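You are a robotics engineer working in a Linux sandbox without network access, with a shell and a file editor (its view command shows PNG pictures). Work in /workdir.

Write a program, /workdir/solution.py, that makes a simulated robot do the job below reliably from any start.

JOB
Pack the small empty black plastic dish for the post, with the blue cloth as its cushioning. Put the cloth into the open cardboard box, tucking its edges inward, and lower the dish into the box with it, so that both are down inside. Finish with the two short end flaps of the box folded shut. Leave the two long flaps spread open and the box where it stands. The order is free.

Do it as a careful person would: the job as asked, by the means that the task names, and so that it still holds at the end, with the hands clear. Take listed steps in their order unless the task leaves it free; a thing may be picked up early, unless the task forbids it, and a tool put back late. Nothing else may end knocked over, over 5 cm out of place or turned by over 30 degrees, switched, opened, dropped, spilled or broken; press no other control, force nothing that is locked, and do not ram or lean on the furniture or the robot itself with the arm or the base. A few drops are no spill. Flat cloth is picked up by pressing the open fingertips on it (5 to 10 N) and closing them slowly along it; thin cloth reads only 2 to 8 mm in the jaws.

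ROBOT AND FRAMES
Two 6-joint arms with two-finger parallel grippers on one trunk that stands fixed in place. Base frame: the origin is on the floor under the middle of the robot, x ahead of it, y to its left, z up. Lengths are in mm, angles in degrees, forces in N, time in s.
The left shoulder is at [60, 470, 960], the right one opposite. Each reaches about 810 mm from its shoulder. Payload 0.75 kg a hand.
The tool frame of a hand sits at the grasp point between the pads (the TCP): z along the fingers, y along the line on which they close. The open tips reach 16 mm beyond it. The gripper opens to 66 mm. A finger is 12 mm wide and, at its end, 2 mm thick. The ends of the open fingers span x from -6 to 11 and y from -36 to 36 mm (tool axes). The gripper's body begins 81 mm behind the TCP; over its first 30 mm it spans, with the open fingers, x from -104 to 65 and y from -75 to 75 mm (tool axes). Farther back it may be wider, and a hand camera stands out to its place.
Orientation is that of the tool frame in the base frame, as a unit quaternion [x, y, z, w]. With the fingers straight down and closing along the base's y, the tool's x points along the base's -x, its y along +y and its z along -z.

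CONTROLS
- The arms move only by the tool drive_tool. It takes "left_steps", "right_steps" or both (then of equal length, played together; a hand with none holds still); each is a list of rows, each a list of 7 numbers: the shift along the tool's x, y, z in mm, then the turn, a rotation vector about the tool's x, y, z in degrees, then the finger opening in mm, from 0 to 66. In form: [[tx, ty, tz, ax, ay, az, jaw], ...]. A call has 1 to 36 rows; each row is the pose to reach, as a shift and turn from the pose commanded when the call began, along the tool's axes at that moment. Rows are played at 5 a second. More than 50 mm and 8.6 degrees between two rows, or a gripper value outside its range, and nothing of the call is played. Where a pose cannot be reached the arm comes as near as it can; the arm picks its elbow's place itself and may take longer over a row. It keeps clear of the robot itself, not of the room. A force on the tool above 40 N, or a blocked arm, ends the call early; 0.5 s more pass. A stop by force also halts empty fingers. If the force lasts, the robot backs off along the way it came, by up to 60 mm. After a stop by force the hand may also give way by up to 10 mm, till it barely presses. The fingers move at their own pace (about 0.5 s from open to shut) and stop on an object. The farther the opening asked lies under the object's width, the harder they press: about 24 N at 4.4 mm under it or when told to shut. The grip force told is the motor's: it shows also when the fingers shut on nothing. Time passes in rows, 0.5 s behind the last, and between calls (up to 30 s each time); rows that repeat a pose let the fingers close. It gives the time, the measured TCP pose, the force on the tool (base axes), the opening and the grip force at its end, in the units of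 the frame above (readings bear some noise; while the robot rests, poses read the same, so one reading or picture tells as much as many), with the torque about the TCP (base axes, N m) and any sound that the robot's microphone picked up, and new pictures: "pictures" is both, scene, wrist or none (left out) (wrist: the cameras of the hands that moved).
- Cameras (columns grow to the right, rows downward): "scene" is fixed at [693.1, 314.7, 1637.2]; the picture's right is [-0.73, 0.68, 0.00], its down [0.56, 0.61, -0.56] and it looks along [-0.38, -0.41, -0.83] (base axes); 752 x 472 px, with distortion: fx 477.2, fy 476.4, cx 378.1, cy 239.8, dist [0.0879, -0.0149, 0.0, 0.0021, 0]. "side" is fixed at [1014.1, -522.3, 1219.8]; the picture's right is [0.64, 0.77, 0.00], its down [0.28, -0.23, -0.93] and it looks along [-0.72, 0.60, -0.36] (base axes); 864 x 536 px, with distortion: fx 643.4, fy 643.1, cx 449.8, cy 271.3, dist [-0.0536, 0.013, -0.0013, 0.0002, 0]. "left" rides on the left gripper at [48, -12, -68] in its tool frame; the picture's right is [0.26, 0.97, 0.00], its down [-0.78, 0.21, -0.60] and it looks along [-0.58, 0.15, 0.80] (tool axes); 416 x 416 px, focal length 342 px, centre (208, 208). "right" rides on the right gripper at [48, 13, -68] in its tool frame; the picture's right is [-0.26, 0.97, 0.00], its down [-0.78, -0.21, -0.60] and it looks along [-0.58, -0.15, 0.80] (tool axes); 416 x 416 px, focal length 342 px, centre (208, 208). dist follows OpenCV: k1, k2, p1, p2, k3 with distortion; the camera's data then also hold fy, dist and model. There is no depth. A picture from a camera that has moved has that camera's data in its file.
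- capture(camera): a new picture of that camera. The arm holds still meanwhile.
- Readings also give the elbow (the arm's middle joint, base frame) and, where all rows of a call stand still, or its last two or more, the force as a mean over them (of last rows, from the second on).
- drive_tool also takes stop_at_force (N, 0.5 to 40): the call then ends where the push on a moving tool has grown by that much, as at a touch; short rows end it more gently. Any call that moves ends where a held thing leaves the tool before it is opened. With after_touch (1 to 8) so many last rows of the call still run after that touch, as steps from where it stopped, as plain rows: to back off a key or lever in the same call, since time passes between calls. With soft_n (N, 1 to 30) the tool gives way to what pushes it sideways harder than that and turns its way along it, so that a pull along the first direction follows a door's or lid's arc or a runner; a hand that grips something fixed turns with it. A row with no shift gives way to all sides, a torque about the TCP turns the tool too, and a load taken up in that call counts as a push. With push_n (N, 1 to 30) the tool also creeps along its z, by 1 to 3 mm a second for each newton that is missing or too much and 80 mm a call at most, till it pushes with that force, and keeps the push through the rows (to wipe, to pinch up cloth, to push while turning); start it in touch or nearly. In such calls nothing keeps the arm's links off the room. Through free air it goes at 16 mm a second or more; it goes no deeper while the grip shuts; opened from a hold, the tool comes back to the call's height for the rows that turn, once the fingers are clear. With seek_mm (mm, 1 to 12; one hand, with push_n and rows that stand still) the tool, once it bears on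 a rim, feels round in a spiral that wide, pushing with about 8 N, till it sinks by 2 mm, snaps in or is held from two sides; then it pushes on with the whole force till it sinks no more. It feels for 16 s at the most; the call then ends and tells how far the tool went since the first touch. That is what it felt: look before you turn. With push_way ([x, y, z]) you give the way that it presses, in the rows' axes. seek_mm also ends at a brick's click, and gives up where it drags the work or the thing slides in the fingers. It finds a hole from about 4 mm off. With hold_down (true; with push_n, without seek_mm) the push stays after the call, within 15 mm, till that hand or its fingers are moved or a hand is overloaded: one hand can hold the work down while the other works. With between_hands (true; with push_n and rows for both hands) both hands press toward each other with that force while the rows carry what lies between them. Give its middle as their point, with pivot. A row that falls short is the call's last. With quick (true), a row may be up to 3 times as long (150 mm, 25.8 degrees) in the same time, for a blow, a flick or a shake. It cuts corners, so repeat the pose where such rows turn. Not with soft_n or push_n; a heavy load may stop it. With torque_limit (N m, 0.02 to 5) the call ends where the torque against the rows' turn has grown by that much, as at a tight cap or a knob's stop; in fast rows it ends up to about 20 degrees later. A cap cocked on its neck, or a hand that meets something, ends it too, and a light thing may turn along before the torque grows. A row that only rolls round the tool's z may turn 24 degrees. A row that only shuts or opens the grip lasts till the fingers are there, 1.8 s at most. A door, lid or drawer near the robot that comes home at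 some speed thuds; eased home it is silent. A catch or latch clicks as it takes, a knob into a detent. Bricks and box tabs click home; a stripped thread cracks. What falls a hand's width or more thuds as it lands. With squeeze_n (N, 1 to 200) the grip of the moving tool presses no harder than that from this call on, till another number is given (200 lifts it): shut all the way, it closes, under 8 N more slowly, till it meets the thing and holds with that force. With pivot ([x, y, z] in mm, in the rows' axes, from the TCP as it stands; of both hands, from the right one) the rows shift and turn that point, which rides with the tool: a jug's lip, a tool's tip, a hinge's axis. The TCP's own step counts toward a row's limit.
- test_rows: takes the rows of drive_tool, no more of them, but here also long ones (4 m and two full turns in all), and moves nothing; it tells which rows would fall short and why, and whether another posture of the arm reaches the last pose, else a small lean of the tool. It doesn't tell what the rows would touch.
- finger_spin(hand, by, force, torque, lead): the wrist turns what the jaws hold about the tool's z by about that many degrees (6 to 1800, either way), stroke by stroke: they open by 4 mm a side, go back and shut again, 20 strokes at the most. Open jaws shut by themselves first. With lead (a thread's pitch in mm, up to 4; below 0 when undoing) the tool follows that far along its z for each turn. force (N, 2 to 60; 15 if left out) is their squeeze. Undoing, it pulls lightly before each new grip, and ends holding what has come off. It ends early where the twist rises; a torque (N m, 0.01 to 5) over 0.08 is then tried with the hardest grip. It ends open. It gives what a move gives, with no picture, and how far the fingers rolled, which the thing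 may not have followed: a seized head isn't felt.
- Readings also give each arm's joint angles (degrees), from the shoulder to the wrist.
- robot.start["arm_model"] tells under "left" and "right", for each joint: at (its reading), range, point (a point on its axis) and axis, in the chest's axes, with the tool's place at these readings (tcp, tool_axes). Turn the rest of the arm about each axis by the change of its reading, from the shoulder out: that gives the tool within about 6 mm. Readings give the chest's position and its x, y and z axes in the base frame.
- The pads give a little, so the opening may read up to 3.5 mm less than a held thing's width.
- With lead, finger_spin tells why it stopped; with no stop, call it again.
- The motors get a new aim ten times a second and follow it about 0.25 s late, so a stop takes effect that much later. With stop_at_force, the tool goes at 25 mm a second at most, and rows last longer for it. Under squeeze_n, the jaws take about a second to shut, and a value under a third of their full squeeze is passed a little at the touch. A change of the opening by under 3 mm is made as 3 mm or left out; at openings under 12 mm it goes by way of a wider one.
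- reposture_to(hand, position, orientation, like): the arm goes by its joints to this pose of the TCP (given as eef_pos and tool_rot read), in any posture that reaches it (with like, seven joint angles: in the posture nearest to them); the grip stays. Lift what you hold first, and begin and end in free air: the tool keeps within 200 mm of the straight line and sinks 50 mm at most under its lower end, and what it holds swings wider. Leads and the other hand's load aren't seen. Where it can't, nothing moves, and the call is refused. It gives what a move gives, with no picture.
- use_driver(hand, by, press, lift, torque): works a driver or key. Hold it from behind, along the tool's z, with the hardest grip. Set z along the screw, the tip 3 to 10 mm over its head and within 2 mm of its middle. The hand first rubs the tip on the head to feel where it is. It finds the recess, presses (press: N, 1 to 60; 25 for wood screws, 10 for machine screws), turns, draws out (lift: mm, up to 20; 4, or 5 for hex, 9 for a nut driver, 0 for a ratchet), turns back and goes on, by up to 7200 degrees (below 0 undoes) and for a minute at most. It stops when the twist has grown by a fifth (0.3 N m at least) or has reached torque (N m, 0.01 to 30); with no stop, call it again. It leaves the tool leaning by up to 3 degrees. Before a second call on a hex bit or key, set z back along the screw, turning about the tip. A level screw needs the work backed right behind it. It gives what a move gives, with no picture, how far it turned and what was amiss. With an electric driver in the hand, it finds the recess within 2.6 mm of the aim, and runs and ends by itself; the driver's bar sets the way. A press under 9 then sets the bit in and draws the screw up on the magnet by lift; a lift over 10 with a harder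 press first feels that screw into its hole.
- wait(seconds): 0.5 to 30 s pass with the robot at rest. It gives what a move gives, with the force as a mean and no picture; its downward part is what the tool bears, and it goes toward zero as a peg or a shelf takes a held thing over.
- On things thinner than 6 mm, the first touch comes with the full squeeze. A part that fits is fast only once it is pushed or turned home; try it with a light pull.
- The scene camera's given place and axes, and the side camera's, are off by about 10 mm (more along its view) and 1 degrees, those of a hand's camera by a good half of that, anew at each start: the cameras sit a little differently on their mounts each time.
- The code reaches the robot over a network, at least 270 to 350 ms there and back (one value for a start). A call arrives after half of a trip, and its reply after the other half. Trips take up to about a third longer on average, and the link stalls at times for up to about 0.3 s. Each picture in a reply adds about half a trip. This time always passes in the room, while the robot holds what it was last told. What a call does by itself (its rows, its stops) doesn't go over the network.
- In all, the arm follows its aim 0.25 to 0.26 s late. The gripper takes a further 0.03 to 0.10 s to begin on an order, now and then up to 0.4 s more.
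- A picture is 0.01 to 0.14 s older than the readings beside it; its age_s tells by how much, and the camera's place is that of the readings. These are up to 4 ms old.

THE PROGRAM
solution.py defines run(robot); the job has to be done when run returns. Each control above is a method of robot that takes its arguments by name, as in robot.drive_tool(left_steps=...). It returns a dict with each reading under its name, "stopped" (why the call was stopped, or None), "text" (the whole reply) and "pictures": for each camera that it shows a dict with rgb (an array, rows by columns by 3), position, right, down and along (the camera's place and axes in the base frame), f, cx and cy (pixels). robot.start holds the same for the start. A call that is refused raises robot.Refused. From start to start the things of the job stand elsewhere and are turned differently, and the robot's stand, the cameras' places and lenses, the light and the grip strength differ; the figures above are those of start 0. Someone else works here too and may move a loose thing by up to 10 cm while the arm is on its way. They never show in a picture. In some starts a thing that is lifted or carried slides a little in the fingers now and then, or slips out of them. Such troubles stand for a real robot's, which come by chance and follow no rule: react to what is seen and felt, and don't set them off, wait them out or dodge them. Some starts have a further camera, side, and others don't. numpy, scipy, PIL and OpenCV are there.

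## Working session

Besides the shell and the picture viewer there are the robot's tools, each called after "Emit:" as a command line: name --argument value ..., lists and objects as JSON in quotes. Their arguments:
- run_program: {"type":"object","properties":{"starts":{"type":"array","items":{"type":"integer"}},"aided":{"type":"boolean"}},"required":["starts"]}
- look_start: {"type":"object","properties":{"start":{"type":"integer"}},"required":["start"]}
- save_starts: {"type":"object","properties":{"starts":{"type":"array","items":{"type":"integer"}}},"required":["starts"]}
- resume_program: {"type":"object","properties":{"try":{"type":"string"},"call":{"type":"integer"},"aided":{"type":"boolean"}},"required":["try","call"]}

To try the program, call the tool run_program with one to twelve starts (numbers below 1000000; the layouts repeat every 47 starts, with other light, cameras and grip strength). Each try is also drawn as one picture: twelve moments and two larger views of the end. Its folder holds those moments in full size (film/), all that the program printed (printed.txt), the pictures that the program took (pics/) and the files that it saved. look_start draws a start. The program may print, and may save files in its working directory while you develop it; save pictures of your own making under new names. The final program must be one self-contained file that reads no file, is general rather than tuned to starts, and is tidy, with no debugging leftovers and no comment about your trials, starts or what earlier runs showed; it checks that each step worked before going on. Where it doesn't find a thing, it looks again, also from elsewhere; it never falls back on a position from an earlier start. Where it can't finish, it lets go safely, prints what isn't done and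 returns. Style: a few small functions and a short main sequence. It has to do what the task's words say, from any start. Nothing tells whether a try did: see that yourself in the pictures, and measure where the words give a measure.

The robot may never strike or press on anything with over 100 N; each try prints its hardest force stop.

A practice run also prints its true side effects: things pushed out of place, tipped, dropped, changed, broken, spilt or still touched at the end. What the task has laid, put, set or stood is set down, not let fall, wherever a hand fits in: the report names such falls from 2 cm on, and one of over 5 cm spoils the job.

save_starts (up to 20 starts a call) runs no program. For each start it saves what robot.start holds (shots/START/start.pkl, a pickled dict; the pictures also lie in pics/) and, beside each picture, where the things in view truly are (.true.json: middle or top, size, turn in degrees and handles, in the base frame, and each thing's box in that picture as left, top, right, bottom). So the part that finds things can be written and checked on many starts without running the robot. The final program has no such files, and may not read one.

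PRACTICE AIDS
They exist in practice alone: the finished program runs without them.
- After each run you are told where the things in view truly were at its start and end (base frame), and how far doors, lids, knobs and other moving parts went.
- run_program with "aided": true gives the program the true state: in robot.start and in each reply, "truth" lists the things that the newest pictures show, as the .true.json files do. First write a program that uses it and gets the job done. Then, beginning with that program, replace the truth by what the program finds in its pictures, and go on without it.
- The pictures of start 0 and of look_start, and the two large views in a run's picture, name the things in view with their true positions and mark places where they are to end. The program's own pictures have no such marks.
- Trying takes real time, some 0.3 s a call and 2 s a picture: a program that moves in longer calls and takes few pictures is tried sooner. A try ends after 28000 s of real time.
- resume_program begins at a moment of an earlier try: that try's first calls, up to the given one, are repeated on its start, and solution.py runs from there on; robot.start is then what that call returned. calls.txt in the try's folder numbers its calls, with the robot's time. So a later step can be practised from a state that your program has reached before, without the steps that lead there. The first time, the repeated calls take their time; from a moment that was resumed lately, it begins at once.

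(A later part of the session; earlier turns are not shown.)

```bash
cd /workdir; cat src/p2b.py src/p3.py
```

```text
def edge_strength(view, pixels, normals, offsets):
    """Change of brightness and colour across an edge, at offsets (pixels) along its normals."""
    def read(image, distances):
        spots = np.float32(pixels[:, None] + distances[:, None] * normals[:, None])
        return cv2.remap(np.float32(image), spots, None, cv2.INTER_LINEAR)

    steps = [read(image, offsets + 1) - read(image, offsets - 1) for image in (view.light, 2 * view.warmth)]
    return norm(steps, axis=0) * (read(cv2.erode(view.free, np.ones((5, 5)), borderValue=0), offsets) > 0.99)


def edge_points(view, edges, plates, pose, camera):
    """Points on the edges that no plate hides, with their pixels and their normals in the picture."""
    runs = [along(a, b, 4) for a, b in edges]
    points = np.concatenate([(run[1:] + run[:-1]) / 2 for run in runs])
    pixels = view.project(apply(pose, points), camera)
    ahead = view.project(apply(pose, np.concatenate([run[1:] for run in runs])), camera) - pixels
    normals = ahead[:, ::-1] * (1, -1) / np.maximum(norm(ahead, axis=1, keepdims=True), 1e-6)
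    seen = cv2.remap(view.free, np.float32(pixels[None]), None, cv2.INTER_NEAREST)[0] > 0
    rays = apply(inv(pose), camera[:3, 3]) - points
    for a, b, _, d in plates:
        to_plate = inv(np.array([b - a, d - a, np.cross(b - a, d - a)]))
        start, way = (points - a) @ to_plate, rays @ to_plate
        share = -start[:, 2] / (way[:, 2] + 1e-12)
        hit = (np.abs(start[:, :2] + share[:, None] * way[:, :2] - 0.5) < 0.51).all(axis=1)
        seen &= ~(hit & (share * norm(rays, axis=1) > 4))
    return points[seen], pixels[seen], normals[seen]


def corrected(pose, error):
    """The hand's true pose, given its read pose and the error of the reading (height and two tilts)."""
    return shift(z=error[0]) @ turned_in_place(pose, [*error[1:], 0])


def fit_edges(view, edges, plates, pose, hand, error, doubt):
    """Fit a thing on the table, and the error of the hand's reading, to the edges in a wrist picture.

    Returns the pose, the error, and the share of the edges that the picture confirms.
    """
    mount = inv(corrected(hand, error)) @ view.pose
    guess = np.r_[pose[:2, 3], bearing(pose[:, 0]), error]

    def misses(trial):
        placed = view.project(apply(on_table(*trial[:3]), points), corrected(hand, trial[3:]) @ mount)
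        return np.r_[((placed - targets) * normals).sum(axis=1), 4 * (trial[3:] - error) / doubt]

    for radius in (16, 12, 8, 6, 4, 3):
        camera = corrected(hand, guess[3:]) @ mount
        points, pixels, normals = edge_points(view, edges, plates, on_table(*guess[:3]), camera)
        if len(points) < 30:
            return pose, error, 0.0
        offsets = np.arange(-radius, radius + 0.1, 0.5)
        strength = edge_strength(view, pixels, normals, offsets)
        best = (strength * np.exp(-0.5 * (offsets / radius) ** 2)).argmax(axis=1)
        clear = strength.max(axis=1) > 0.05
        points, targets, normals = points[clear], (pixels + offsets[best, None] * normals)[clear], normals[clear]
        scale = max(radius / 4, 0.8) ** 2
        weights = scale / (scale + misses(guess) ** 2) if radius < 16 else np.ones(len(points) + 3)
        weights[-3:] = 1
        guess = least_squares(lambda trial: np.sqrt(weights) * misses(trial), guess, method="trf").x
    view.pose = corrected(hand, guess[3:]) @ mount
    return on_table(*guess[:3]), guess[3:], np.sum(np.abs(misses(guess)[:-3]) < 2) / len(clear)


def sides(corners):
    return list(zip(corners, np.roll(corners, -1, axis=0)))


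def box_edges(plates):
    return [edge for flap in plates[:-5] for edge in sides(flap)] + [wall[1:3] for wall in plates[-5:-1]]


def dish_edges(view, pose):
    outline = cv2.convexHull(np.float32(view.project(apply(pose, DISH_SHAPE[0]))), returnPoints=False)
    return sides(DISH_SHAPE[0][outline.ravel()])


def flap_angle(view, box, end, expected):
    """The angle at which a short flap shows as an even area with clear free edges."""
    def clarity(edges):
        _, pixels, normals = edge_points(view, edges, box_plates({}), box, view.pose)
        if len(pixels) < 6:
            return 0.0
        strength = edge_strength(view, pixels, normals, np.array([-0.7, 0.7])).mean(axis=1)
        return np.mean(strength / (strength + 0.15))

    def support(angle):
        flap = flap_plate(hinge(end), angle, BOX_Y - 1)
        face = apply(box, dotted([0.75 * flap + 0.25 * flap.mean(axis=0)]))[None]
        light = view.sample(view.light, face)[view.sample(view.free, face) > 0.99]
        if len(light) < 8:
            return 0.0
        likelihood = 1.3 if abs(angle - expected) < 20 else 1.0
        return likelihood * (clarity(sides(flap)[1:2]) + clarity(sides(flap)[0:3:2])) / (1 + light.std() / 0.05)

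    return max(range(-82, 93, 2), key=support)


def share_of_opening(view, box, colour):
    inside = view.silhouette(apply(box, OPENING)) * view.free > 0
    return colour[inside].mean()


def overhang(view, box, headroom):
    """The share of the cloth seen outside the box's opening, and where that is, in the box's frame."""
    cloth = largest_blob(view.blue() > 0.5, 3)
    inside = rectangle(-BOX_X - 5, BOX_X + 5, -BOX_Y - 5, BOX_Y + 5, RIM)
    outside = cloth & (view.silhouette([apply(box, np.r_[inside, inside + headroom * Z])]) == 0)
    points = dotted([rectangle(-BOX_X - 60, BOX_X + 60, -BOX_Y - 60, BOX_Y + 60, RIM + 5)])
    return outside.sum() / max(cloth.sum(), 1), points[view.sample(outside, apply(box, points)[None])[0] > 0.5]


# Moving

class Arm:
    """One arm. Its callers speak of true poses; it allows for reading errors and joint friction."""

    def __init__(self, robot, side, readings):
        self.robot, self.side, self.readings = robot, side, readings
        self.shoulder, self.sign = SHOULDERS[side], np.sign(SHOULDERS[side][1])
        self.error, self.jaw, self.picked_at = np.zeros(3), WIDE, None
        self.lead = np.array([0, 1.0, -0.3, 0, 0, 0])
        self.resync()

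    def reading(self, name):
        return self.readings[f"{self.side}_{name}"]

    def read_pose(self):
        pose = shift(*self.reading("eef_pos"))
        pose[:3, :3] = Rotation.from_quat(self.reading("tool_rot")).as_matrix()
        return pose

    def resync(self):
        """Take the readings as the place aimed at, and infer the command that holds the arm there."""
        self.aim = self.joints(self.read_pose())
        self.command = self.pose_at(self.aim + self.lead)

    def pose(self):
        return corrected(self.pose_at(self.aim), self.error)

    def distance(self, point):
        return norm((point - self.shoulder)[:2])

    def joints(self, pose):
        """Waist, rise of the upper arm, bend of the elbow and the three wrist angles."""
        wrist = apply(pose, -HAND * Z) - self.shoulder
        span = min(norm(wrist), UPPER_ARM + FOREARM - 1)
        bend = np.arccos((span ** 2 - UPPER_ARM ** 2 - FOREARM ** 2) / (2 * UPPER_ARM * FOREARM))
        rise = np.arcsin(wrist[2] / norm(wrist)) + np.arcsin(FOREARM * np.sin(bend) / span)
        arm = [bearing(wrist), *np.degrees([rise, bend])]
        rest = turn(Y, arm[1] - arm[2]) @ turn(Z, -arm[0]) @ pose @ turn(Y, -90)
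        return np.r_[arm, np.degrees([np.arctan2(rest[1, 0], -rest[2, 0]), np.arccos(rest[0, 0]),
                                      np.arctan2(rest[0, 1], rest[0, 2])])]

    def pose_at(self, joints):
        waist, rise, bend, twist, pitch, roll = joints
        elbow = shift(*self.shoulder) @ turn(Z, waist) @ turn(Y, -rise) @ shift(UPPER_ARM)
        wrist = elbow @ turn(Y, bend) @ shift(FOREARM) @ turn(X, twist) @ turn(Y, pitch)
        return wrist @ turn(X, roll) @ shift(HAND) @ turn(Y, 90)

    def strain(self, pose):
        """By how much this pose passes each of the arm's limits, roughly in mm."""
        wrist = apply(pose, -HAND * Z) - self.shoulder
        excess = max(norm(wrist) - STRETCH, 0)
        _, rise, _, twist, pitch, roll = self.joints(shift(*-excess * wrist / norm(wrist)) @ pose)
        angles = 13 - rise, abs(twist) - 100, pitch - 120, 22 - pitch, abs(roll) - 145
        return np.r_[excess, 4 * np.maximum(angles, 0)]

    def eased(self, pose):
        """This pose with the fingers leaning outward just as far as the arm needs to reach it."""
        outward = turn(Z, bearing(pose[:3, 3] - self.shoulder))[:3, :3]
        span, back = ((vector @ outward)[::2] for vector in (pose[:3, 3] - self.shoulder, -HAND * pose[:3, 2]))
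        cosine = ((STRETCH + 4) ** 2 - span @ span - HAND ** 2) / (2 * norm(span) * norm(back))
        lean = np.degrees(np.arccos(np.clip(cosine, -1, 1))) + bearing(span) - bearing(back) % 360
        return turned_in_place(pose, -max(lean, 0) * outward[:, 1])

    def facing(self, point, lean=0.0):
        """The hand at a point, leaning outward from the shoulder, its camera looking outward too."""
        return shift(*point) @ turn(Z, bearing(point - self.shoulder)) @ turn(Y, -lean) @ DOWN

    def shape(self):
        hand = self.read_pose()
        cube = 45 * np.array(list(product((-1, 1), repeat=3)))
        chain = [self.shoulder - 100 * Z, self.shoulder, self.reading("elbow"), apply(hand, -HAND * Z)]
        links = [np.r_[cube + a, cube + b] for a, b in zip(chain, chain[1:])]
        return [apply(hand, part) for part in hand_shape(self.reading("opening"))] + links

    def drive(self, rows, **options):
        """Play rows; False if the robot stopped them early."""
        self.readings.update(self.robot.drive_tool(**{self.side + "_steps": rows}, **options))
        if self.readings["stopped"] or options:
            self.resync()
        if self.readings["stopped"]:
            self.command = self.read_pose()
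        return not self.readings["stopped"]

    def follow(self, poses, jaw=None):
        """Go through closely spaced poses while the opening changes evenly to jaw."""
        jaws = np.linspace(self.jaw, self.jaw if jaw is None else jaw, len(poses) + 1)[1:]
        way, last = [], self.command
        for pose, self.jaw in zip(poses, jaws):
            joints = self.joints(corrected(self.eased(pose), -self.error))
            slack = (-0.1, 0.25, -0.9, 0, 0, 0), (0.1, 0.0049 * self.distance(pose[:3, 3]), 0.2, 0, 0, 0)
            self.lead, self.aim = np.clip(self.lead + 6 * (joints - self.aim), *slack), joints
            way += [(step, self.jaw) for step in between(last, self.pose_at(joints + self.lead), 49, 8.5)]
            last = way[-1][0]
        for first in range(0, len(way), 36):
            steps = [(inv(self.command) @ pose, opening) for pose, opening in way[first:first + 36]]
            self.command = self.command @ steps[-1][0]
            if not self.drive([[*step[:3, 3], *turn_vector(step), opening] for step, opening in steps]):
                raise Mishap(self.readings["stopped"])
        miss = inv(self.read_pose()) @ self.pose_at(self.aim)
        if norm(miss[:3, 3]) > 30 or norm(turn_vector(miss)) > 10:
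            self.resync()
            raise Mishap(f"the {self.side} hand did not arrive")

    def move(self, *poses, jaw=None, step=30):
        """Go straight from pose to pose."""
        poses = [self.pose(), *poses]
        self.follow([p for a, b in zip(poses, poses[1:]) for p in between(a, b, step, step / 5 + 1)], jaw)

    def travel(self, goal, height=TRAVEL, jaw=None):
        """Rise to a safe height, cross over with the wrist turning the way its joints allow, and descend."""
        start = self.pose()
        ends = [self.eased(shift(z=max(0, height - pose[2, 3])) @ pose) for pose in (start, goal)]
        first, last = (self.joints(pose) for pose in ends)
        count = int(max(norm((ends[1] - ends[0])[:3, 3]) / 40, norm((last - first)[[0, 3, 4, 5]]) / 7.5)) + 2
        crossing = [self.pose_at(joints) for joints in np.linspace(first, last, count)]
        for pose, point in zip(crossing, np.linspace(ends[0][:3, 3], ends[1][:3, 3], count)):
            pose[:3, 3] = point
        self.follow(between(start, ends[0], 35, 7) + crossing[1:] + between(ends[1], goal, 35, 7), jaw)
        self.command = self.pose_at(self.joints(self.read_pose()) + self.lead)

    def reposture(self):
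        """Go back by the joints to the posture that the arm started in."""
        position, orientation, like = (self.robot.start[f"{self.side}_{name}"] for name in ("eef_pos", "tool_rot", "joint angles"))
        with suppress(self.robot.Refused):
            self.readings.update(self.robot.reposture_to(hand=self.side, position=position, orientation=orientation, like=like))
        self.resync()

    def grip(self, jaw):
        self.jaw = jaw
        self.drive([[0, 0, 0, 0, 0, 0, jaw]] * 2)

    def press(self, force, jaws):
        """Press straight down for one row per opening."""
        self.jaw = jaws[-1]
        way = self.command[:3, :3].T @ -Z
        self.drive([[0, 0, 0, 0, 0, 0, jaw] for jaw in jaws], push_n=force, push_way=way.tolist())

    def holds(self):
        return self.jaw == 0 and self.reading("opening") > 0.8

    def confirm_hold(self, name):
        if not self.holds():
            raise Mishap(f"the {name} is not in the fingers")

    def release(self, jaw):
        """Open a little and draw the fingers out."""
        self.picked_at = None
        self.grip(max(jaw, self.jaw))
        drawn = self.pose() @ shift(z=-40)
        self.move(drawn, shift(z=60) @ drawn, step=15)


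def between(start, end, step, swing):
    """Poses on the straight way to end, at most step mm and swing degrees apart."""
    offset, vector = end[:3, 3] - start[:3, 3], turn_vector(end @ inv(start))
    count = int(max(norm(offset) / step, norm(vector) / swing)) + 1
    return [shift(*offset * share) @ turned_in_place(start, vector * share) for share in np.arange(1, count + 1) / count]


# Planning

def plan(ways, freedoms):
    """The best of several ways to do a step, as (arm, poses).

    A way is (arm, function). The function takes some numbers, each best at zero and about 1 for a
    tolerable deviation, and gives named stations: (pose, opening, obstacle points).
    """
    def faults(numbers, arm, way):
        stations = way(*numbers).values()
        cramped = [12 - room(*station) for station in stations]
        strained = np.concatenate([arm.strain(pose) for pose, _, _ in stations])
        return np.r_[numbers, np.maximum(cramped, 0) / 3, strained / 3]

    results = []
    for arm, way in sorted(ways, key=lambda option: norm(faults(np.zeros(freedoms), *option)))[:12]:
        fit = least_squares(faults, np.zeros(freedoms), args=(arm, way), ftol=0.01, max_nfev=25)
        results.append((fit.cost, arm, {name: station[0] for name, station in way(*fit.x).items()}))
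    return min(results, key=lambda result: result[0])[1:]
```

```bash
cd /workdir; cat src/p4.py src/p5.py
```

```text
# Finding the things

class Bench:
    """The two arms, and where the things were last seen."""

    SIGHT = {"box": (RIM, 330), "dish": (DISH_Z, 260), "cloth": (0, 460)}   # height and distance of a look

    def __init__(self, robot):
        readings = dict(robot.start)
        self.robot, self.arms = robot, [Arm(robot, side, readings) for side in SHOULDERS]
        self.flaps = {0: FLAP_OPEN, 180: FLAP_OPEN}
        self.places = {}

    def view(self, arm=None):
        """A new picture from this arm's hand, or from the scene camera."""
        camera = arm.side if arm else "scene"
        view = View(self.robot.capture(camera=camera)["pictures"][camera], [p for a in self.arms for p in a.shape()])
        if arm:
            view.pose = corrected(arm.read_pose(), arm.error) @ inv(arm.read_pose()) @ view.pose
        return view

    def obstacles(self, without=None):
        flaps = {end: angle for end, angle in self.flaps.items() if end != without}
        return apply(self.places["box"], dotted(box_plates(flaps)))

    def out_from_under(self, points, margin):
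        """The shortest shift that leaves a margin between these points and the box's flaps, seen from above."""
        box, exits = self.places["box"], []
        for (axis, size), sign in product(enumerate((BOX_X + FLAP, BOX_Y + FLAP)), (1, -1)):
            way = sign * box[:3, axis]
            exits.append(way * max(size + margin - np.min((points - box[:3, 3]) @ way), 0))
        return shift(*min(exits, key=norm))

    def nearest_arm(self, *names):
        for name in names:
            if name not in self.places:
                self.search(name)
        return min(self.arms, key=lambda arm: max(arm.distance(self.places[name][:3, 3]) for name in names))

    def park(self, arm):
        rest = arm.facing(arm.shoulder + (220, -60 * arm.sign, 130))
        if norm((arm.pose() - rest)[:3, 3]) > 30:
            arm.travel(rest, jaw=WIDE)

    def clear_hands(self):
        """Put back what a hand still carries, let go, and take both hands out of the way."""
        for arm in self.arms:
            try:
                if arm.holds() and arm.picked_at is not None:
                    arm.travel(arm.picked_at)
                if arm.pose()[2, 3] < TRAVEL - 40:
                    arm.release(20)
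                self.park(arm)
            except (Mishap, self.robot.Refused):
                arm.reposture()

    def spot(self, view, name, within=None, yaw=None):
        """The thing's pose in this picture, or None. With within, only that near its last place."""
        if name != "box":
            view.hide(apply(self.places["box"], box_plates(self.flaps)))
        if name == "cloth":
            cells = GRID[blue_patch(view)]
            return shift(*cells.mean(axis=0)) if len(cells) * CELL ** 2 > 0.1 * CLOTH ** 2 else None
        allowed = REACH < 830
        if within:
            distance = norm(GRID - self.places[name][:3, 3], axis=2) / within
            allowed = (distance < 1) * (1 - 0.08 * distance)
        looks = (view.card(), box_plates(self.flaps), OPENING) if name == "box" else (view.dark(), DISH_SHAPE, DISH_FLOOR)
        score, pose = match(view, *looks, allowed, yaw)
        if name in self.places and pose[:, 0] @ self.places[name][:, 0] < 0:
            pose = pose @ turn(Z, 180)
        return pose if score > 0.55 else None

    def look_at(self, arm, point, distance):
        """Point the hand's camera at a place from the shoulder's side, and take a picture."""
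        for lean in range(0, 46, 2):
            pose = arm.facing(point, lean) @ shift(0.44 * distance - 48, -0.07 * distance * arm.sign, 68 - 0.89 * distance)
            pose[2, 3] = max(pose[2, 3], TRAVEL - 30)
            if not arm.strain(pose).any():
                break
        self.park(next(other for other in self.arms if other is not arm))
        arm.travel(pose, TRAVEL - 30, WIDE)
        return self.view(arm)

    def search(self, name):
        """Find a thing anywhere: in the scene picture, else by looking over the table with both hands."""
        def views():
            yield self.view()
            for arm in self.arms:
                self.park(arm)
            yield self.view()
            for angle, arm in product((30, 55, 5, -20), self.arms):
                point = apply(on_table(*arm.shoulder[:2], -angle * arm.sign), 540 * X)
                yield self.look_at(arm, point, 500)

        for view in views():
            pose = self.spot(view, name)
            if pose is not None:
                self.places[name] = pose
                return
        raise Mishap(f"the {name} was not found")

    def inspect(self, arm, name, along_it=0):
        """Measure a thing's pose from close by with this arm's camera, and return the picture."""
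        height, distance = self.SIGHT[name]
        for attempt in range(5):
            expected = self.places[name]
            view = self.look_at(arm, apply(expected, (along_it, 0, height)), distance + 15 * attempt)
            pose = self.spot(view, name, within=180)
            if pose is None:
                self.search(name)
                continue
            self.places[name] = pose
            if norm((pose - expected)[:3, 3]) < 60 and (name == "cloth" or self.refine(arm, view, name)):
                return view
        raise Mishap(f"the {name} could not be measured")

    def refine(self, arm, view, name):
        pose, plates = self.places[name], box_plates(self.flaps) if name == "box" else []
        edges, doubt = (box_edges(plates), (10, 3, 3)) if name == "box" else (dish_edges(view, pose), (2, 0.5, 0.5))
        pose, error, share = fit_edges(view, edges, plates, pose, arm.read_pose(), arm.error, doubt)
        if share > 0.5:
            self.places[name], arm.error = pose, error
        return share > 0.5


# The cloth

INSET, FACE, ENTRY, BACK, SEAT = 25.0, 0, -40, -70, 0
LAYING = (-50, 245), (15, 210), (50, 150), (75, 95), (75, 72)    # along the box and above its foot


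def cloth_holds(view):
    """For each edge of the cloth: a frame just inside its middle (x outward), and how low it hangs from there."""
    patch = blue_patch(view)
    corners = cv2.boxPoints(cv2.minAreaRect(np.float32(GRID[patch][:, :2])))
    solid = GRID[cv2.erode(np.uint8(patch | (view.from_above(view.free) < 1)), np.ones((9, 9))) > 0][:, :2]
    crumpled = max(1 - cv2.contourArea(corners) / CLOTH ** 2, 0)
    for a, b in sides(corners):
        outward = (a + b) / 2 - corners.mean(axis=0)
        wanted = (a + b) / 2 - INSET * outward / norm(outward)
        point = solid[norm(solid - wanted, axis=1).argmin()]
        yield on_table(*point, bearing(outward)), norm(corners - point, axis=1).max() + crumpled * CLOTH / 2


def cloth_ways(bench, arm, holds):
    """Pinch the cloth at an edge and lay it out along the box: that makes the flattest bed."""
    obstacles = bench.obstacles()

    def way(hold, hang, flip, end, y, skew, lean, pitch, tilt):
        pinch = hold @ shift(0, 15 * y, 3) @ turn(Z, flip + 15 * skew) @ turn(Y, 25 * lean) @ DOWN @ shift(z=-TIP)
        lane, hand = bench.places["box"] @ turn(Z, end), turn([15 * tilt, 15 * pitch, 0]) @ turn(Z, flip + FACE) @ DOWN
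        return {"pinch": (pinch, WIDE, obstacles), "laid": (lane @ shift(75, 0, 72) @ hand, 20, obstacles),
                "high": (arm.eased(lane @ shift(ENTRY, 0, RIM + hang + 35) @ hand), 0, obstacles)}

    return [(arm, partial(way, *hold, flip, end)) for hold, flip, end in product(holds, (0, 180), (0, 180))]


def lay_cloth(bench):
    arm = bench.nearest_arm("box", "cloth")
    bench.inspect(arm, "box")
    _, poses = plan(cloth_ways(bench, arm, list(cloth_holds(bench.inspect(arm, "cloth")))), 5)
    pinch, laid = poses["pinch"], poses["laid"]
    arm.travel(shift(z=70) @ pinch)
    arm.move(shift(z=8) @ pinch)
    arm.press(7, [WIDE] * 10 + list(np.linspace(62, 0, 16)) + [0, 0])
    arm.grip(0)
    arm.confirm_hold("cloth")
    arm.picked_at = shift(z=20) @ pinch
    lane = bench.places["box"] @ turn(Z, 0 if apply(inv(bench.places["box"]), laid[:3, 3])[0] > 0 else 180)

    def at(x, y, z):
        return shift(*apply(lane, (x, y, z)) - laid[:3, 3]) @ laid

    high = poses["high"][2, 3] - TABLE
    arm.move(bench.out_from_under(pinch[:3, 3], 110) @ shift(z=80) @ pinch)
    arm.travel(at(ENTRY, 0, high), TABLE + high + 25)
    arm.confirm_hold("cloth")
    arm.move(*(at(ENTRY, y, high - 80) for y in (0, 60, -60, 0)), step=25)
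    arm.move(at(BACK, 0, high - RIM - 30), step=25)
    arm.move(*(at(x, 0, min(z, high - RIM - 55)) for x, z in LAYING), step=20)
    arm.release(20)


def tuck_ways(bench, point):
    """Push the cloth down along the inside of the wall that it hangs over."""
    obstacles, inside = bench.obstacles(), np.clip(point[:2], (25 - BOX_X, 22 - BOX_Y), (BOX_X - 25, BOX_Y - 22))

    def way(arm, yaw, pitch, tilt):
        down = bench.places["box"] @ shift(*inside, FLOOR + 22) @ turn([12 * tilt, 12 * pitch, 0]) @ turn(Z, yaw) @ DOWN
        return {"down": (down @ shift(z=-TIP), 0, obstacles), "above": (arm.eased(down @ shift(z=-140)), 0, obstacles)}

    return [(choice[0], partial(way, *choice)) for choice in product(bench.arms, range(0, 360, 90))]


def tuck_cloth(bench):
    """Tuck in whatever hangs over the rim."""
    arm = bench.nearest_arm("box")
    for _ in range(4):
        _, points = overhang(bench.inspect(arm, "box"), bench.places["box"], 15)
        if len(points) < 3:
            return
        farthest = points[(np.abs(points[:, :2]) - (BOX_X, BOX_Y)).max(axis=1).argmax()]
        _, poses = plan([way for way in tuck_ways(bench, farthest) if way[0] is arm], 2)
        arm.travel(poses["above"], jaw=0)
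        arm.move(poses["down"], poses["above"], step=12)


def cloth_in_box(bench):
    """The share of the cloth that is seen inside the box."""
    view, box = bench.inspect(bench.nearest_arm("box"), "box"), bench.places["box"]
    return 1 - overhang(view, box, 25)[0] if share_of_opening(view, box, view.blue()) > 0.1 else 0.0


def pack_cloth(bench):
    if cloth_in_box(bench) < 0.5:
        lay_cloth(bench)
    tuck_cloth(bench)
    if cloth_in_box(bench) < 0.95:
        raise Mishap("the cloth is not all in the box")


# The dish

def dish_ways(bench, arms):
    """Pinch one of the dish's walls so that the same hand can also set it down in the box."""
    box, dish, obstacles = bench.places["box"], bench.places["dish"], bench.obstacles()

    def way(arm, wall, flip, yaw, lean, tilt, x, y, pitch, roll, skew):
        rim = turn(Z, wall) @ shift((DISH_Y if wall % 180 else DISH_X) - 3.5, 0, DISH_Z - 5)
        hand = turn(X, 15 * lean) @ DOWN @ turn(Z, flip)
        pinch = dish @ rim @ turn(Y, TAPER + 8 * tilt) @ hand
        seat = box @ shift(SEAT + 8 * x, 4 * y, FLOOR + 24) @ turn([7 * roll, 7 * pitch, 4 * skew]) @ turn(Z, yaw)
        seated = seat @ rim @ turn(Y, TAPER) @ hand
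        return {"above": (arm.eased(pinch @ shift(z=-55)), 44, obstacles), "pinch": (pinch, 44, obstacles),
                "over": (arm.eased(shift(z=45) @ seated), 4, obstacles), "seated": (seated, 14, obstacles)}

    return [(choice[0], partial(way, *choice)) for choice in product(arms, (0, 90, 180, 270), (90, -90), (0, 180))]


def lower_dish(bench):
    bench.search("dish")
    arm, _ = plan(dish_ways(bench, bench.arms), 7)
    bench.inspect(arm, "box")
    bench.inspect(arm, "dish")
    _, poses = plan(dish_ways(bench, [arm]), 7)
    arm.travel(poses["above"], TRAVEL - 30)
    expected = bench.places["dish"]
    seen = bench.spot(bench.view(arm), "dish", within=100, yaw=bearing(expected[:, 0]))
    if seen is None or norm((seen - expected)[:3, 3]) > 25:
        raise Mishap("the dish is no longer under the hand")
    pinch = shift(*(seen - expected)[:3, 3]) @ poses["pinch"]
    arm.move(pinch @ shift(z=-35), pinch, jaw=44, step=15)
    arm.grip(0)
    arm.confirm_hold("dish")
    arm.picked_at = pinch
    aside = bench.out_from_under(apply(seen, DISH_SHAPE[0]), 20)
    arm.move(shift(z=20) @ pinch, aside @ shift(z=35) @ pinch, step=15)
    arm.travel(shift(z=125) @ poses["seated"], TRAVEL - 30)
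    arm.confirm_hold("dish")
    arm.move(poses["seated"], step=12)
    arm.release(14)


def dish_in_box(bench):
    view = bench.inspect(bench.nearest_arm("box"), "box")
    return share_of_opening(view, bench.places["box"], np.abs(view.warmth) < 0.18) > 0.15


def pack_dish(bench):
    if not dish_in_box(bench):
        lower_dish(bench)
    if not dish_in_box(bench):
        raise Mishap("the dish is not in the box")


# The flaps

def on_flap(frame, angle, radius, side, hand):
    """The fingertips at a radius along the flap, pointing at its hinge; side is toward its outer face."""
    return frame @ turn(Y, angle) @ shift(-side, 0, radius) @ hand @ shift(z=-TIP)


def flap_ways(bench, arms, end):
    """Pinch the flap and turn it well past upright, since a mere push would slide the light box; then press it."""
    frame, obstacles, angle = bench.places["box"] @ hinge(end), bench.obstacles(without=end), bench.flaps[end]

    def way(arm, flip, lean, first, last, y):
        at, hand = frame @ shift(y=12 * y), turn(X, 15 * lean) @ DOWN @ turn(Z, flip)
        start, stop = min(angle + 30, 0) + 12 * first, 42 + 5 * last
        side = 0.68 * FLAP * np.sin(np.radians(start - angle))
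        return {"above": (arm.eased(on_flap(at, start, 70, side, hand)), WIDE, obstacles),
                "astride": (on_flap(at, start, 16, side, hand), WIDE, obstacles),
                "pinched": (on_flap(at, start, 16, 0, hand), 0, obstacles),
                "halfway": (on_flap(at, (start + stop) / 2, 16, 0, hand), 0, obstacles),
                "turned": (on_flap(at, stop, 16, 0, hand), 0, obstacles),
                "drawn": (arm.eased(on_flap(at, stop, 75, 6, hand)), 20, obstacles),
                "pressed": (at @ shift(34, 0, 1) @ turn(Y, 12 * first) @ hand @ shift(z=-TIP), 0, obstacles)}

    return [(choice[0], partial(way, *choice)) for choice in product(arms, (90, -90))]


def measure_flap(bench, arm, end):
    view = bench.inspect(arm, "box", along_it=hinge(end)[0, 3] * 0.7)
    bench.flaps[end] = flap_angle(view, bench.places["box"], end, bench.flaps[end])
    return bench.flaps[end]


def fold_flap(bench, end):
    """Fold a short flap, unless it is shut already; True if it then is."""
    arm, _ = plan(flap_ways(bench, bench.arms, end), 4)
    if measure_flap(bench, arm, end) > FLAP_SHUT - 8:
        return True
    _, poses = plan(flap_ways(bench, [arm], end), 4)
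    if bench.flaps[end] < 35:
        arm.travel(poses["above"])
        arm.move(poses["astride"], step=15)
        arm.move(poses["pinched"], jaw=0, step=2)
        arm.confirm_hold("flap")
        arm.move(poses["halfway"], poses["turned"], step=20)
        arm.grip(20)
        arm.move(poses["drawn"], step=15)
    axes = (bench.places["box"] @ hinge(end))[:3, :3]
    over, *down, up = (shift(*axes @ (u, 0, w)) @ poses["pressed"] for u, w in ((-14, 74), (-14, 29), (-4, 15), (0, 2), (0, 70)))
    arm.travel(over, over[2, 3] if bench.flaps[end] < 35 else TRAVEL, jaw=0)
    arm.move(*down, step=10)
    arm.press(3, [0] * 6)
    arm.move(up)
    bench.flaps[end] = FLAP_SHUT
    return measure_flap(bench, arm, end) > FLAP_SHUT - 8


def fold_flaps(bench):
    if not all([fold_flap(bench, end) for end in bench.flaps]):
        raise Mishap("a short flap is not shut")


# The job

def persist(bench, step):
    """Try a step a few times over; True once it has worked."""
    for _ in range(4):
        try:
            step(bench)
            return True
        except (Mishap, bench.robot.Refused) as trouble:
            print(f"Trouble: {trouble}")
            bench.clear_hands()
    return False


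def run(robot):
    bench = Bench(robot)
    to_do = [("putting the cloth into the box", pack_cloth), ("lowering the dish into the box", pack_dish),
             ("folding the short flaps shut", fold_flaps)]
    while to_do and persist(bench, to_do[0][1]):
        del to_do[0]
    bench.clear_hands()
    print("Not done: " + ", ".join(name for name, _ in to_do) if to_do else "Packed.")
```

```bash
cd /workdir; cat dev/key.py dev/v1.py dev/debug.py; cat dev/tl.py; ls runs
```

```text
KEY = {(271.6, 102.0, 1058.6): 0, (370.7, 194.4, 1033.2): 1, (322.4, 147.7, 1033.3): 2, (283.8, 61.4, 1092.9): 3, (343.1, 89.5, 1032.6): 4, (336.3, 111.1, 1032.8): 5, (284.0, 61.9, 1090.5): 6, (260.8, 126.0, 1073.4): 7, (262.3, 124.4, 1099.7): 8, (269.8, 108.0, 1073.8): 9, (315.2, 161.5, 1097.4): 10, (336.6, 109.8, 1031.7): 11, (315.9, 275.1, 1160.6): 12, (331.8, 125.1, 1032.9): 13, (352.3, 226.0, 1033.3): 14, (279.4, 78.2, 1059.8): 15, (315.0, 162.2, 1032.8): 16, (327.3, 135.5, 1032.5): 17, (346.9, 72.3, 1031.2): 18, (336.4, 111.1, 1032.0): 19, (279.7, 80.1, 1078.4): 20, (352.5, 36.2, 1031.3): 21, (263.0, 122.8, 1093.1): 22, (345.3, 80.4, 1031.8): 23, (410.1, 301.8, 1063.2): 24, (324.5, 142.5, 1033.2): 25, (288.3, 36.4, 1078.3): 26, (335.8, 113.1, 1031.7): 27, (290.4, -0.9, 1030.7): 28, (329.6, 130.9, 1059.5): 29, (273.1, 97.5, 1061.3): 30, (338.7, 104.6, 1031.4): 31, (290.4, 3.5, 1030.5): 32, (313.6, 165.7, 1085.2): 33, (283.5, 63.1, 1083.2): 34, (340.2, 99.4, 1032.0): 35, (337.1, 109.3, 1032.7): 36, (334.3, 115.9, 1031.6): 37, (283.3, 213.0, 1119.8): 38, (349.8, 57.4, 1031.7): 39, (349.1, 61.0, 1032.4): 40, (330.6, 385.9, 1125.8): 41, (266.5, 114.9, 1083.9): 42, (274.7, 92.8, 1061.2): 43, (352.5, 34.0, 1031.4): 44, (280.6, 436.2, 1065.0): 45, (371.1, 193.0, 1032.6): 46, (338.5, 105.8, 1032.4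): 47, (328.2, 134.7, 1033.0): 48, (321.2, 149.6, 1033.7): 49, (327.1, 136.9, 1033.2): 50, (349.8, 59.2, 1031.9): 51, (347.5, 68.3, 1032.0): 52, (337.1, 110.2, 1032.8): 53, (332.7, 120.3, 1032.6): 54, (279.7, 77.8, 1068.7): 55, (282.1, 69.0, 1090.8): 56, (327.7, 133.6, 1032.3): 57, (336.2, 110.8, 1031.8): 58, (348.2, 232.2, 1057.7): 59}

_SNAP = ("release",)
def _variant(n):
    global FACE
    FACE = 0
    print("start", n, "FACE", FACE)


# ---- development hooks ----
import time as _time, pickle as _pickle, sys as _sys, traceback as _tb
np.set_printoptions(precision=1, suppress=True, linewidth=200)
_T, _t0, _n, _LOG, _J = {}, _time.time(), [0], [], []
_SNAP = globals().get("_SNAP", ())
def _take(rep):
    for t in rep.get("truth") or []: _T[t["name"]] = t
def _tell():
    if "open cardboard box" not in _T: return
    b, d, c = _T["open cardboard box"], _T.get("small plastic tub"), _T.get("wiping cloth")
    B = inv(on_table(*b["centre"][:2], b["yaw"]))
    print("      TRUE box", b["centre"], b["yaw"], b["tilt"], "flaps", [_T[n + " box flap"]["now"] for n in ("left", "right", "front", "rear")],
          d and ("dish", d["centre"], str(apply(B, d["centre"])), (d["yaw"] - b["yaw"]) % 180 - 90, d["tilt"], d["foot_top_z"]),
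          c and ("cloth", str(apply(B, c["centre"])), c["top_z"], str(apply(B, c["own_corners"]).round().astype(int).tolist())))
class _Spy:
    def __init__(s, robot): s.r, s.start, s.Refused = robot, robot.start, robot.Refused; _take(robot.start)
    def __getattr__(s, name):
        def call(**kw):
            rep = getattr(s.r, name)(**kw); _take(rep); _n[0] += 1
            if rep.get("stopped") or "push_n" in kw: print("   TEXT", [l for l in rep["text"].split("\n") if not l.startswith(("left_", "right_", "chest", "t:", "truth"))])
            return rep
        return call
def _where():
    f = _sys._getframe(2); names = []
    while f:
        if f.f_code.co_name not in ("follow", "run", "_run", "<module>", "make_way") and f.f_globals is globals() and not f.f_code.co_name.startswith("_"): names.append(f.f_code.co_name)
        f = f.f_back
    return names
_drive = Arm.drive
def _drive2(s, rows, **kw):
    aim, cmd = s.pose_at(s.aim), s.command
    ok = _drive(s, rows, **kw); w = _where(); r = s.read_pose()
    _J.append((s.side, w, s.joints(cmd), s.joints(r), s.joints(aim), s.lead.copy()))
    print(f"#{_n[0]} {s.side[0]} {'<'.join(w[:2])} t={s.readings['t']:.0f}/{_time.time()-_t0:.0f} at={aim[:3,3].round()} err={r[:3,3]-aim[:3,3]} F={np.round(s.reading('force'))} jaw={s.reading('opening')}/{s.reading('grasp_force')}", "" if ok else "STOP " + str(s.readings["stopped"]))
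    if set(w[:2]) & set(_SNAP):
        s.robot.capture(camera="side" if "side" in s.robot.start["pictures"] else "scene"); _tell()
    return ok
Arm.drive = _drive2
_view = Bench.view
def _view2(s, arm=None):
    v = _view(s, arm); v.tag = f"{_n[0]:03d}_{arm.side if arm else 'scene'}"; return v
Bench.view = _view2
_vinit = View.__init__
def _vinit2(s, pic, shape): _vinit(s, pic, shape); s.pic, s.shape0 = pic, shape
View.__init__ = _vinit2
_match = match
def match(view, colour, shape, *a):
    sc, p = _match(view, colour, shape, *a); print(f"   match {view.tag} {len(shape)}x{len(shape[0])} score={sc:.2f} at={p[:2,3]} yaw={bearing(p[:,0]):.0f}"); return sc, p
_fit = fit_edges
def fit_edges(view, edges, plates, pose, hand, error, doubt):
    _LOG.append(dict(tag=view.tag, pic=view.pic, shape=view.shape0, hand=hand, error=error, pose=pose, box=len(plates) > 0, truth=dict(_T)))
    p, e, sh = _fit(view, edges, plates, pose, hand, error, doubt)
    _LOG[-1].update(fit=p, cam=view.pose)
    print(f"   fit {view.tag} at={p[:2,3]} yaw={bearing(p[:,0]):.1f} error={e} share={sh:.2f}", ); _tell()
    im = cv2.resize(view.pic["rgb"][..., ::-1], None, fx=1.5, fy=1.5)
    for u in edge_points(view, edges, plates, p, view.pose)[1]: cv2.circle(im, tuple(np.int32((u + .5) * 1.5)), 1, (0, 0, 255), -1)
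    cv2.imwrite(f"fit_{view.tag}.png", im)
    return p, e, sh
_plan = plan
def plan(ways, n):
    r = _plan(ways, n); print("   plan %s" % r[0].side, {k: "%s %d" % (p[:3, 3].round(), np.degrees(np.arccos(-p[2, 2]))) for k, p in r[1].items() if k in ("pinch", "laid", "seated", "astride", "turned", "down")}); return r
_fa = flap_angle
def flap_angle(view, box, end, expected):
    a = _fa(view, box, end, expected); print("   flap", end, "expected", expected, "reads", a); return a
_so = share_of_opening
def share_of_opening(*a):
    r = _so(*a); print("   share %.2f" % r); return r
_oh = overhang
def overhang(*a):
    r = _oh(*a); print("   overhang %.3f %d" % (r[0], len(r[1]))); return r
_run = run
def run(robot):
    if "_variant" in globals(): _variant(KEY.get(tuple(robot.start["left_eef_pos"])))
    try: _run(_Spy(robot))
    except Exception: _tb.print_exc(file=_sys.stdout)
    finally: _pickle.dump((_LOG, _J), open("log.pkl", "wb")); print("\n" * 2500)
import sys,re,numpy as np
# timeline of box position / flaps / dish / cloth from TRUE lines
for d in sys.argv[1:]:
    L=[l for l in open(d+'/printed.txt').read().split('\n') if l.strip()]
    print(d.split('/')[1], L[0][:60]); last='';prev=None;b0=None;out=[]
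    for l in L:
        if l.startswith('#'): last=l.split()[0]+l.split()[1]+':'+l.split()[2].split('<')[-1][:9]
        if 'STOP' in l or l.startswith(('Trouble','Not done','Traceback')): out.append('!!'+l[:150]+' '+l.split('STOP')[-1][:80]*('STOP' in l))
        m=re.search(r"TRUE box \[([-\d.]+), ([-\d.]+), [-\d.]+\] ([-\d.]+) \d+ flaps \[([-\d.]+), ([-\d.]+), ([-\d.]+), ([-\d.]+)\].*'dish', \[.*?\], '\[(.*?)\]', [-\d.]+, (\d+), \[([\d.]+), ([\d.]+)\]\) \('cloth', '\[(.*?)\]', ([\d.]+)",l)
        if m:
            g=m.groups(); b=np.array([float(v) for v in g[:3]])
            if b0 is None: b0=b
            dz=[round(float(v)) for v in g[7].split()]; c=[round(float(v)) for v in g[11].split()]
            s="b(%d,%d,%d)"%tuple(b-b0)+" f%d/%d/%d/%d"%tuple(round(float(v)) for v in g[3:7])
            s=s.replace("/-80/-80","")
            if abs(dz[0])<100 and abs(dz[1])<50: s+=f" d({dz[0]},{dz[1]}) top{float(g[10]):.0f} t{g[8]}"
            if c[2]<60 and abs(c[0])<100 and abs(c[1])<50: s+=f" c{float(g[12]):.0f}"
            if s!=prev and prev is not None: out.append(last+' '+s)
            prev=s
    print('    '+'\n    '.join(out))
004_start2
005_start4
006_start4
006_start7
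007_start4
008_start4
009_start30
010_start0
010_start4
011_start19
011_start36
011_start39
011_start4
011_start5
011_start7
012_start1
012_start10
012_start11
012_start12
012_start13
012_start14
012_start15
012_start16
012_start3
012_start6
012_start8
012_start9
013_start1
013_start11
013_start12
013_start14
013_start21
013_start24
013_start26
013_start3
013_start32
013_start38
013_start4
013_start43
014_start0
014_start10
014_start13
014_start15
014_start16
014_start19
014_start2
014_start26
014_start3
014_start5
014_start7
014_start9
015_start0
015_start10
015_start13
015_start16
015_start2
015_start21
015_start26
015_start4
015_start43
015_start5
015_start7
015_start9
```

```bash
cd /workdir; ls runs/013_start1 runs/013_start1/film; python3 dev/tl.py runs/013_start{1,4,26,14}
```

```text
runs/013_start1:
calls.txt
film
film.png
fit_004_right.png
fit_007_right.png
fit_022_right.png
fit_024_right.png
fit_026_right.png
fit_030_left.png
fit_032_left.png
fit_045_left.png
fit_047_left.png
fit_059_left.png
fit_062_right.png
fit_074_right.png
log.pkl
pics
printed.txt
solution.py

runs/013_start1/film:
00_0s.png
01_7s.png
02_23s.png
03_40s.png
04_64s.png
05_73s.png
06_91s.png
07_103s.png
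08_128s.png
09_145s.png
10_173s.png
11_184s.png
013_start1 start 1 FACE 0
    #17r:release b(0,0,0) f-30/-30 c850
    #19r:release b(0,0,0) f-30/-30 c844
    #40l:release b(0,-1,0) f-15/-30 d(-3,1) top837 t3 c830
    #58l:look_at b(0,2,1) f89/-30 d(-2,1) top837 t3 c830
    #73r:look_at b(-3,8,3) f89/90 d(-2,1) top837 t3 c830
013_start4 start 4 FACE 0
    #18r:release b(0,0,0) f-30/-30 c840
    #20r:release b(0,0,0) f-30/-30 c837
    #41l:release b(-5,8,-3) f-30/-30 d(7,-7) top856 t18 c824
    #43l:release b(-5,11,-3) f-30/-30 d(10,-14) top858 t18 c824
    !!#45 l travel<park t=112/503 at=[ 280.  410. 1089.] err=[  94.3 -493.8 -146.8] F=[-15.  30.  -6.] jaw=20.1/0.1 STOP stopped in row 2 (left hand): the f  stopped in row 2 (left hand): the force on the tool passed its limit at 40 N (t
    !!Trouble: stopped in row 2 (left hand): the force on the tool passed its limit at 40 N (the readings are from after the stop); the commanded pose is no 
    #63r:look_at b(0,17,-1) f-30/90 d(14,-15) top855 t17 c824
    #77r:look_at b(1,14,-2) f90/90 d(16,-14) top854 t17 c824
013_start26 start 26 FACE 0
    #17r:release b(0,0,0) f-30/-38/-80/-40 c838
    #19r:release b(0,0,0) f-30/-38/-80/-40 c849
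    #40l:release b(-7,17,2) f-30/-38/-80/-41 d(-8,-14) top851 t12 c820
    #42l:release b(-9,25,4) f-30/-38/-80/-41 d(-5,-12) top864 t21 c823
    #59r:look_at b(-18,19,6) f83/-38/-80/-41 d(12,-14) top858 t20 c826
    #73r:look_at b(-18,25,8) f84/90/-80/-41 d(20,-14) top856 t19 c831
013_start14 start 14 FACE 0
    #17l:release b(0,0,0) f-52/-30 c860
    #19l:release b(0,0,0) f-53/-30 c860
    #39l:release b(0,0,0) f-53/-30 d(-12,3) top837 t7 c853
    #57l:look_at b(-16,-34,0) f60/-30 d(-14,2) top836 t7 c847
    #71l:look_at b(-21,-37,-2) f60/90 d(-14,1) top836 t7 c844
    !!Trouble: a short flap is not shut 
    #80l:look_at b(-21,-38,-1) f90/90 d(-13,2) top836 t7 c844
```

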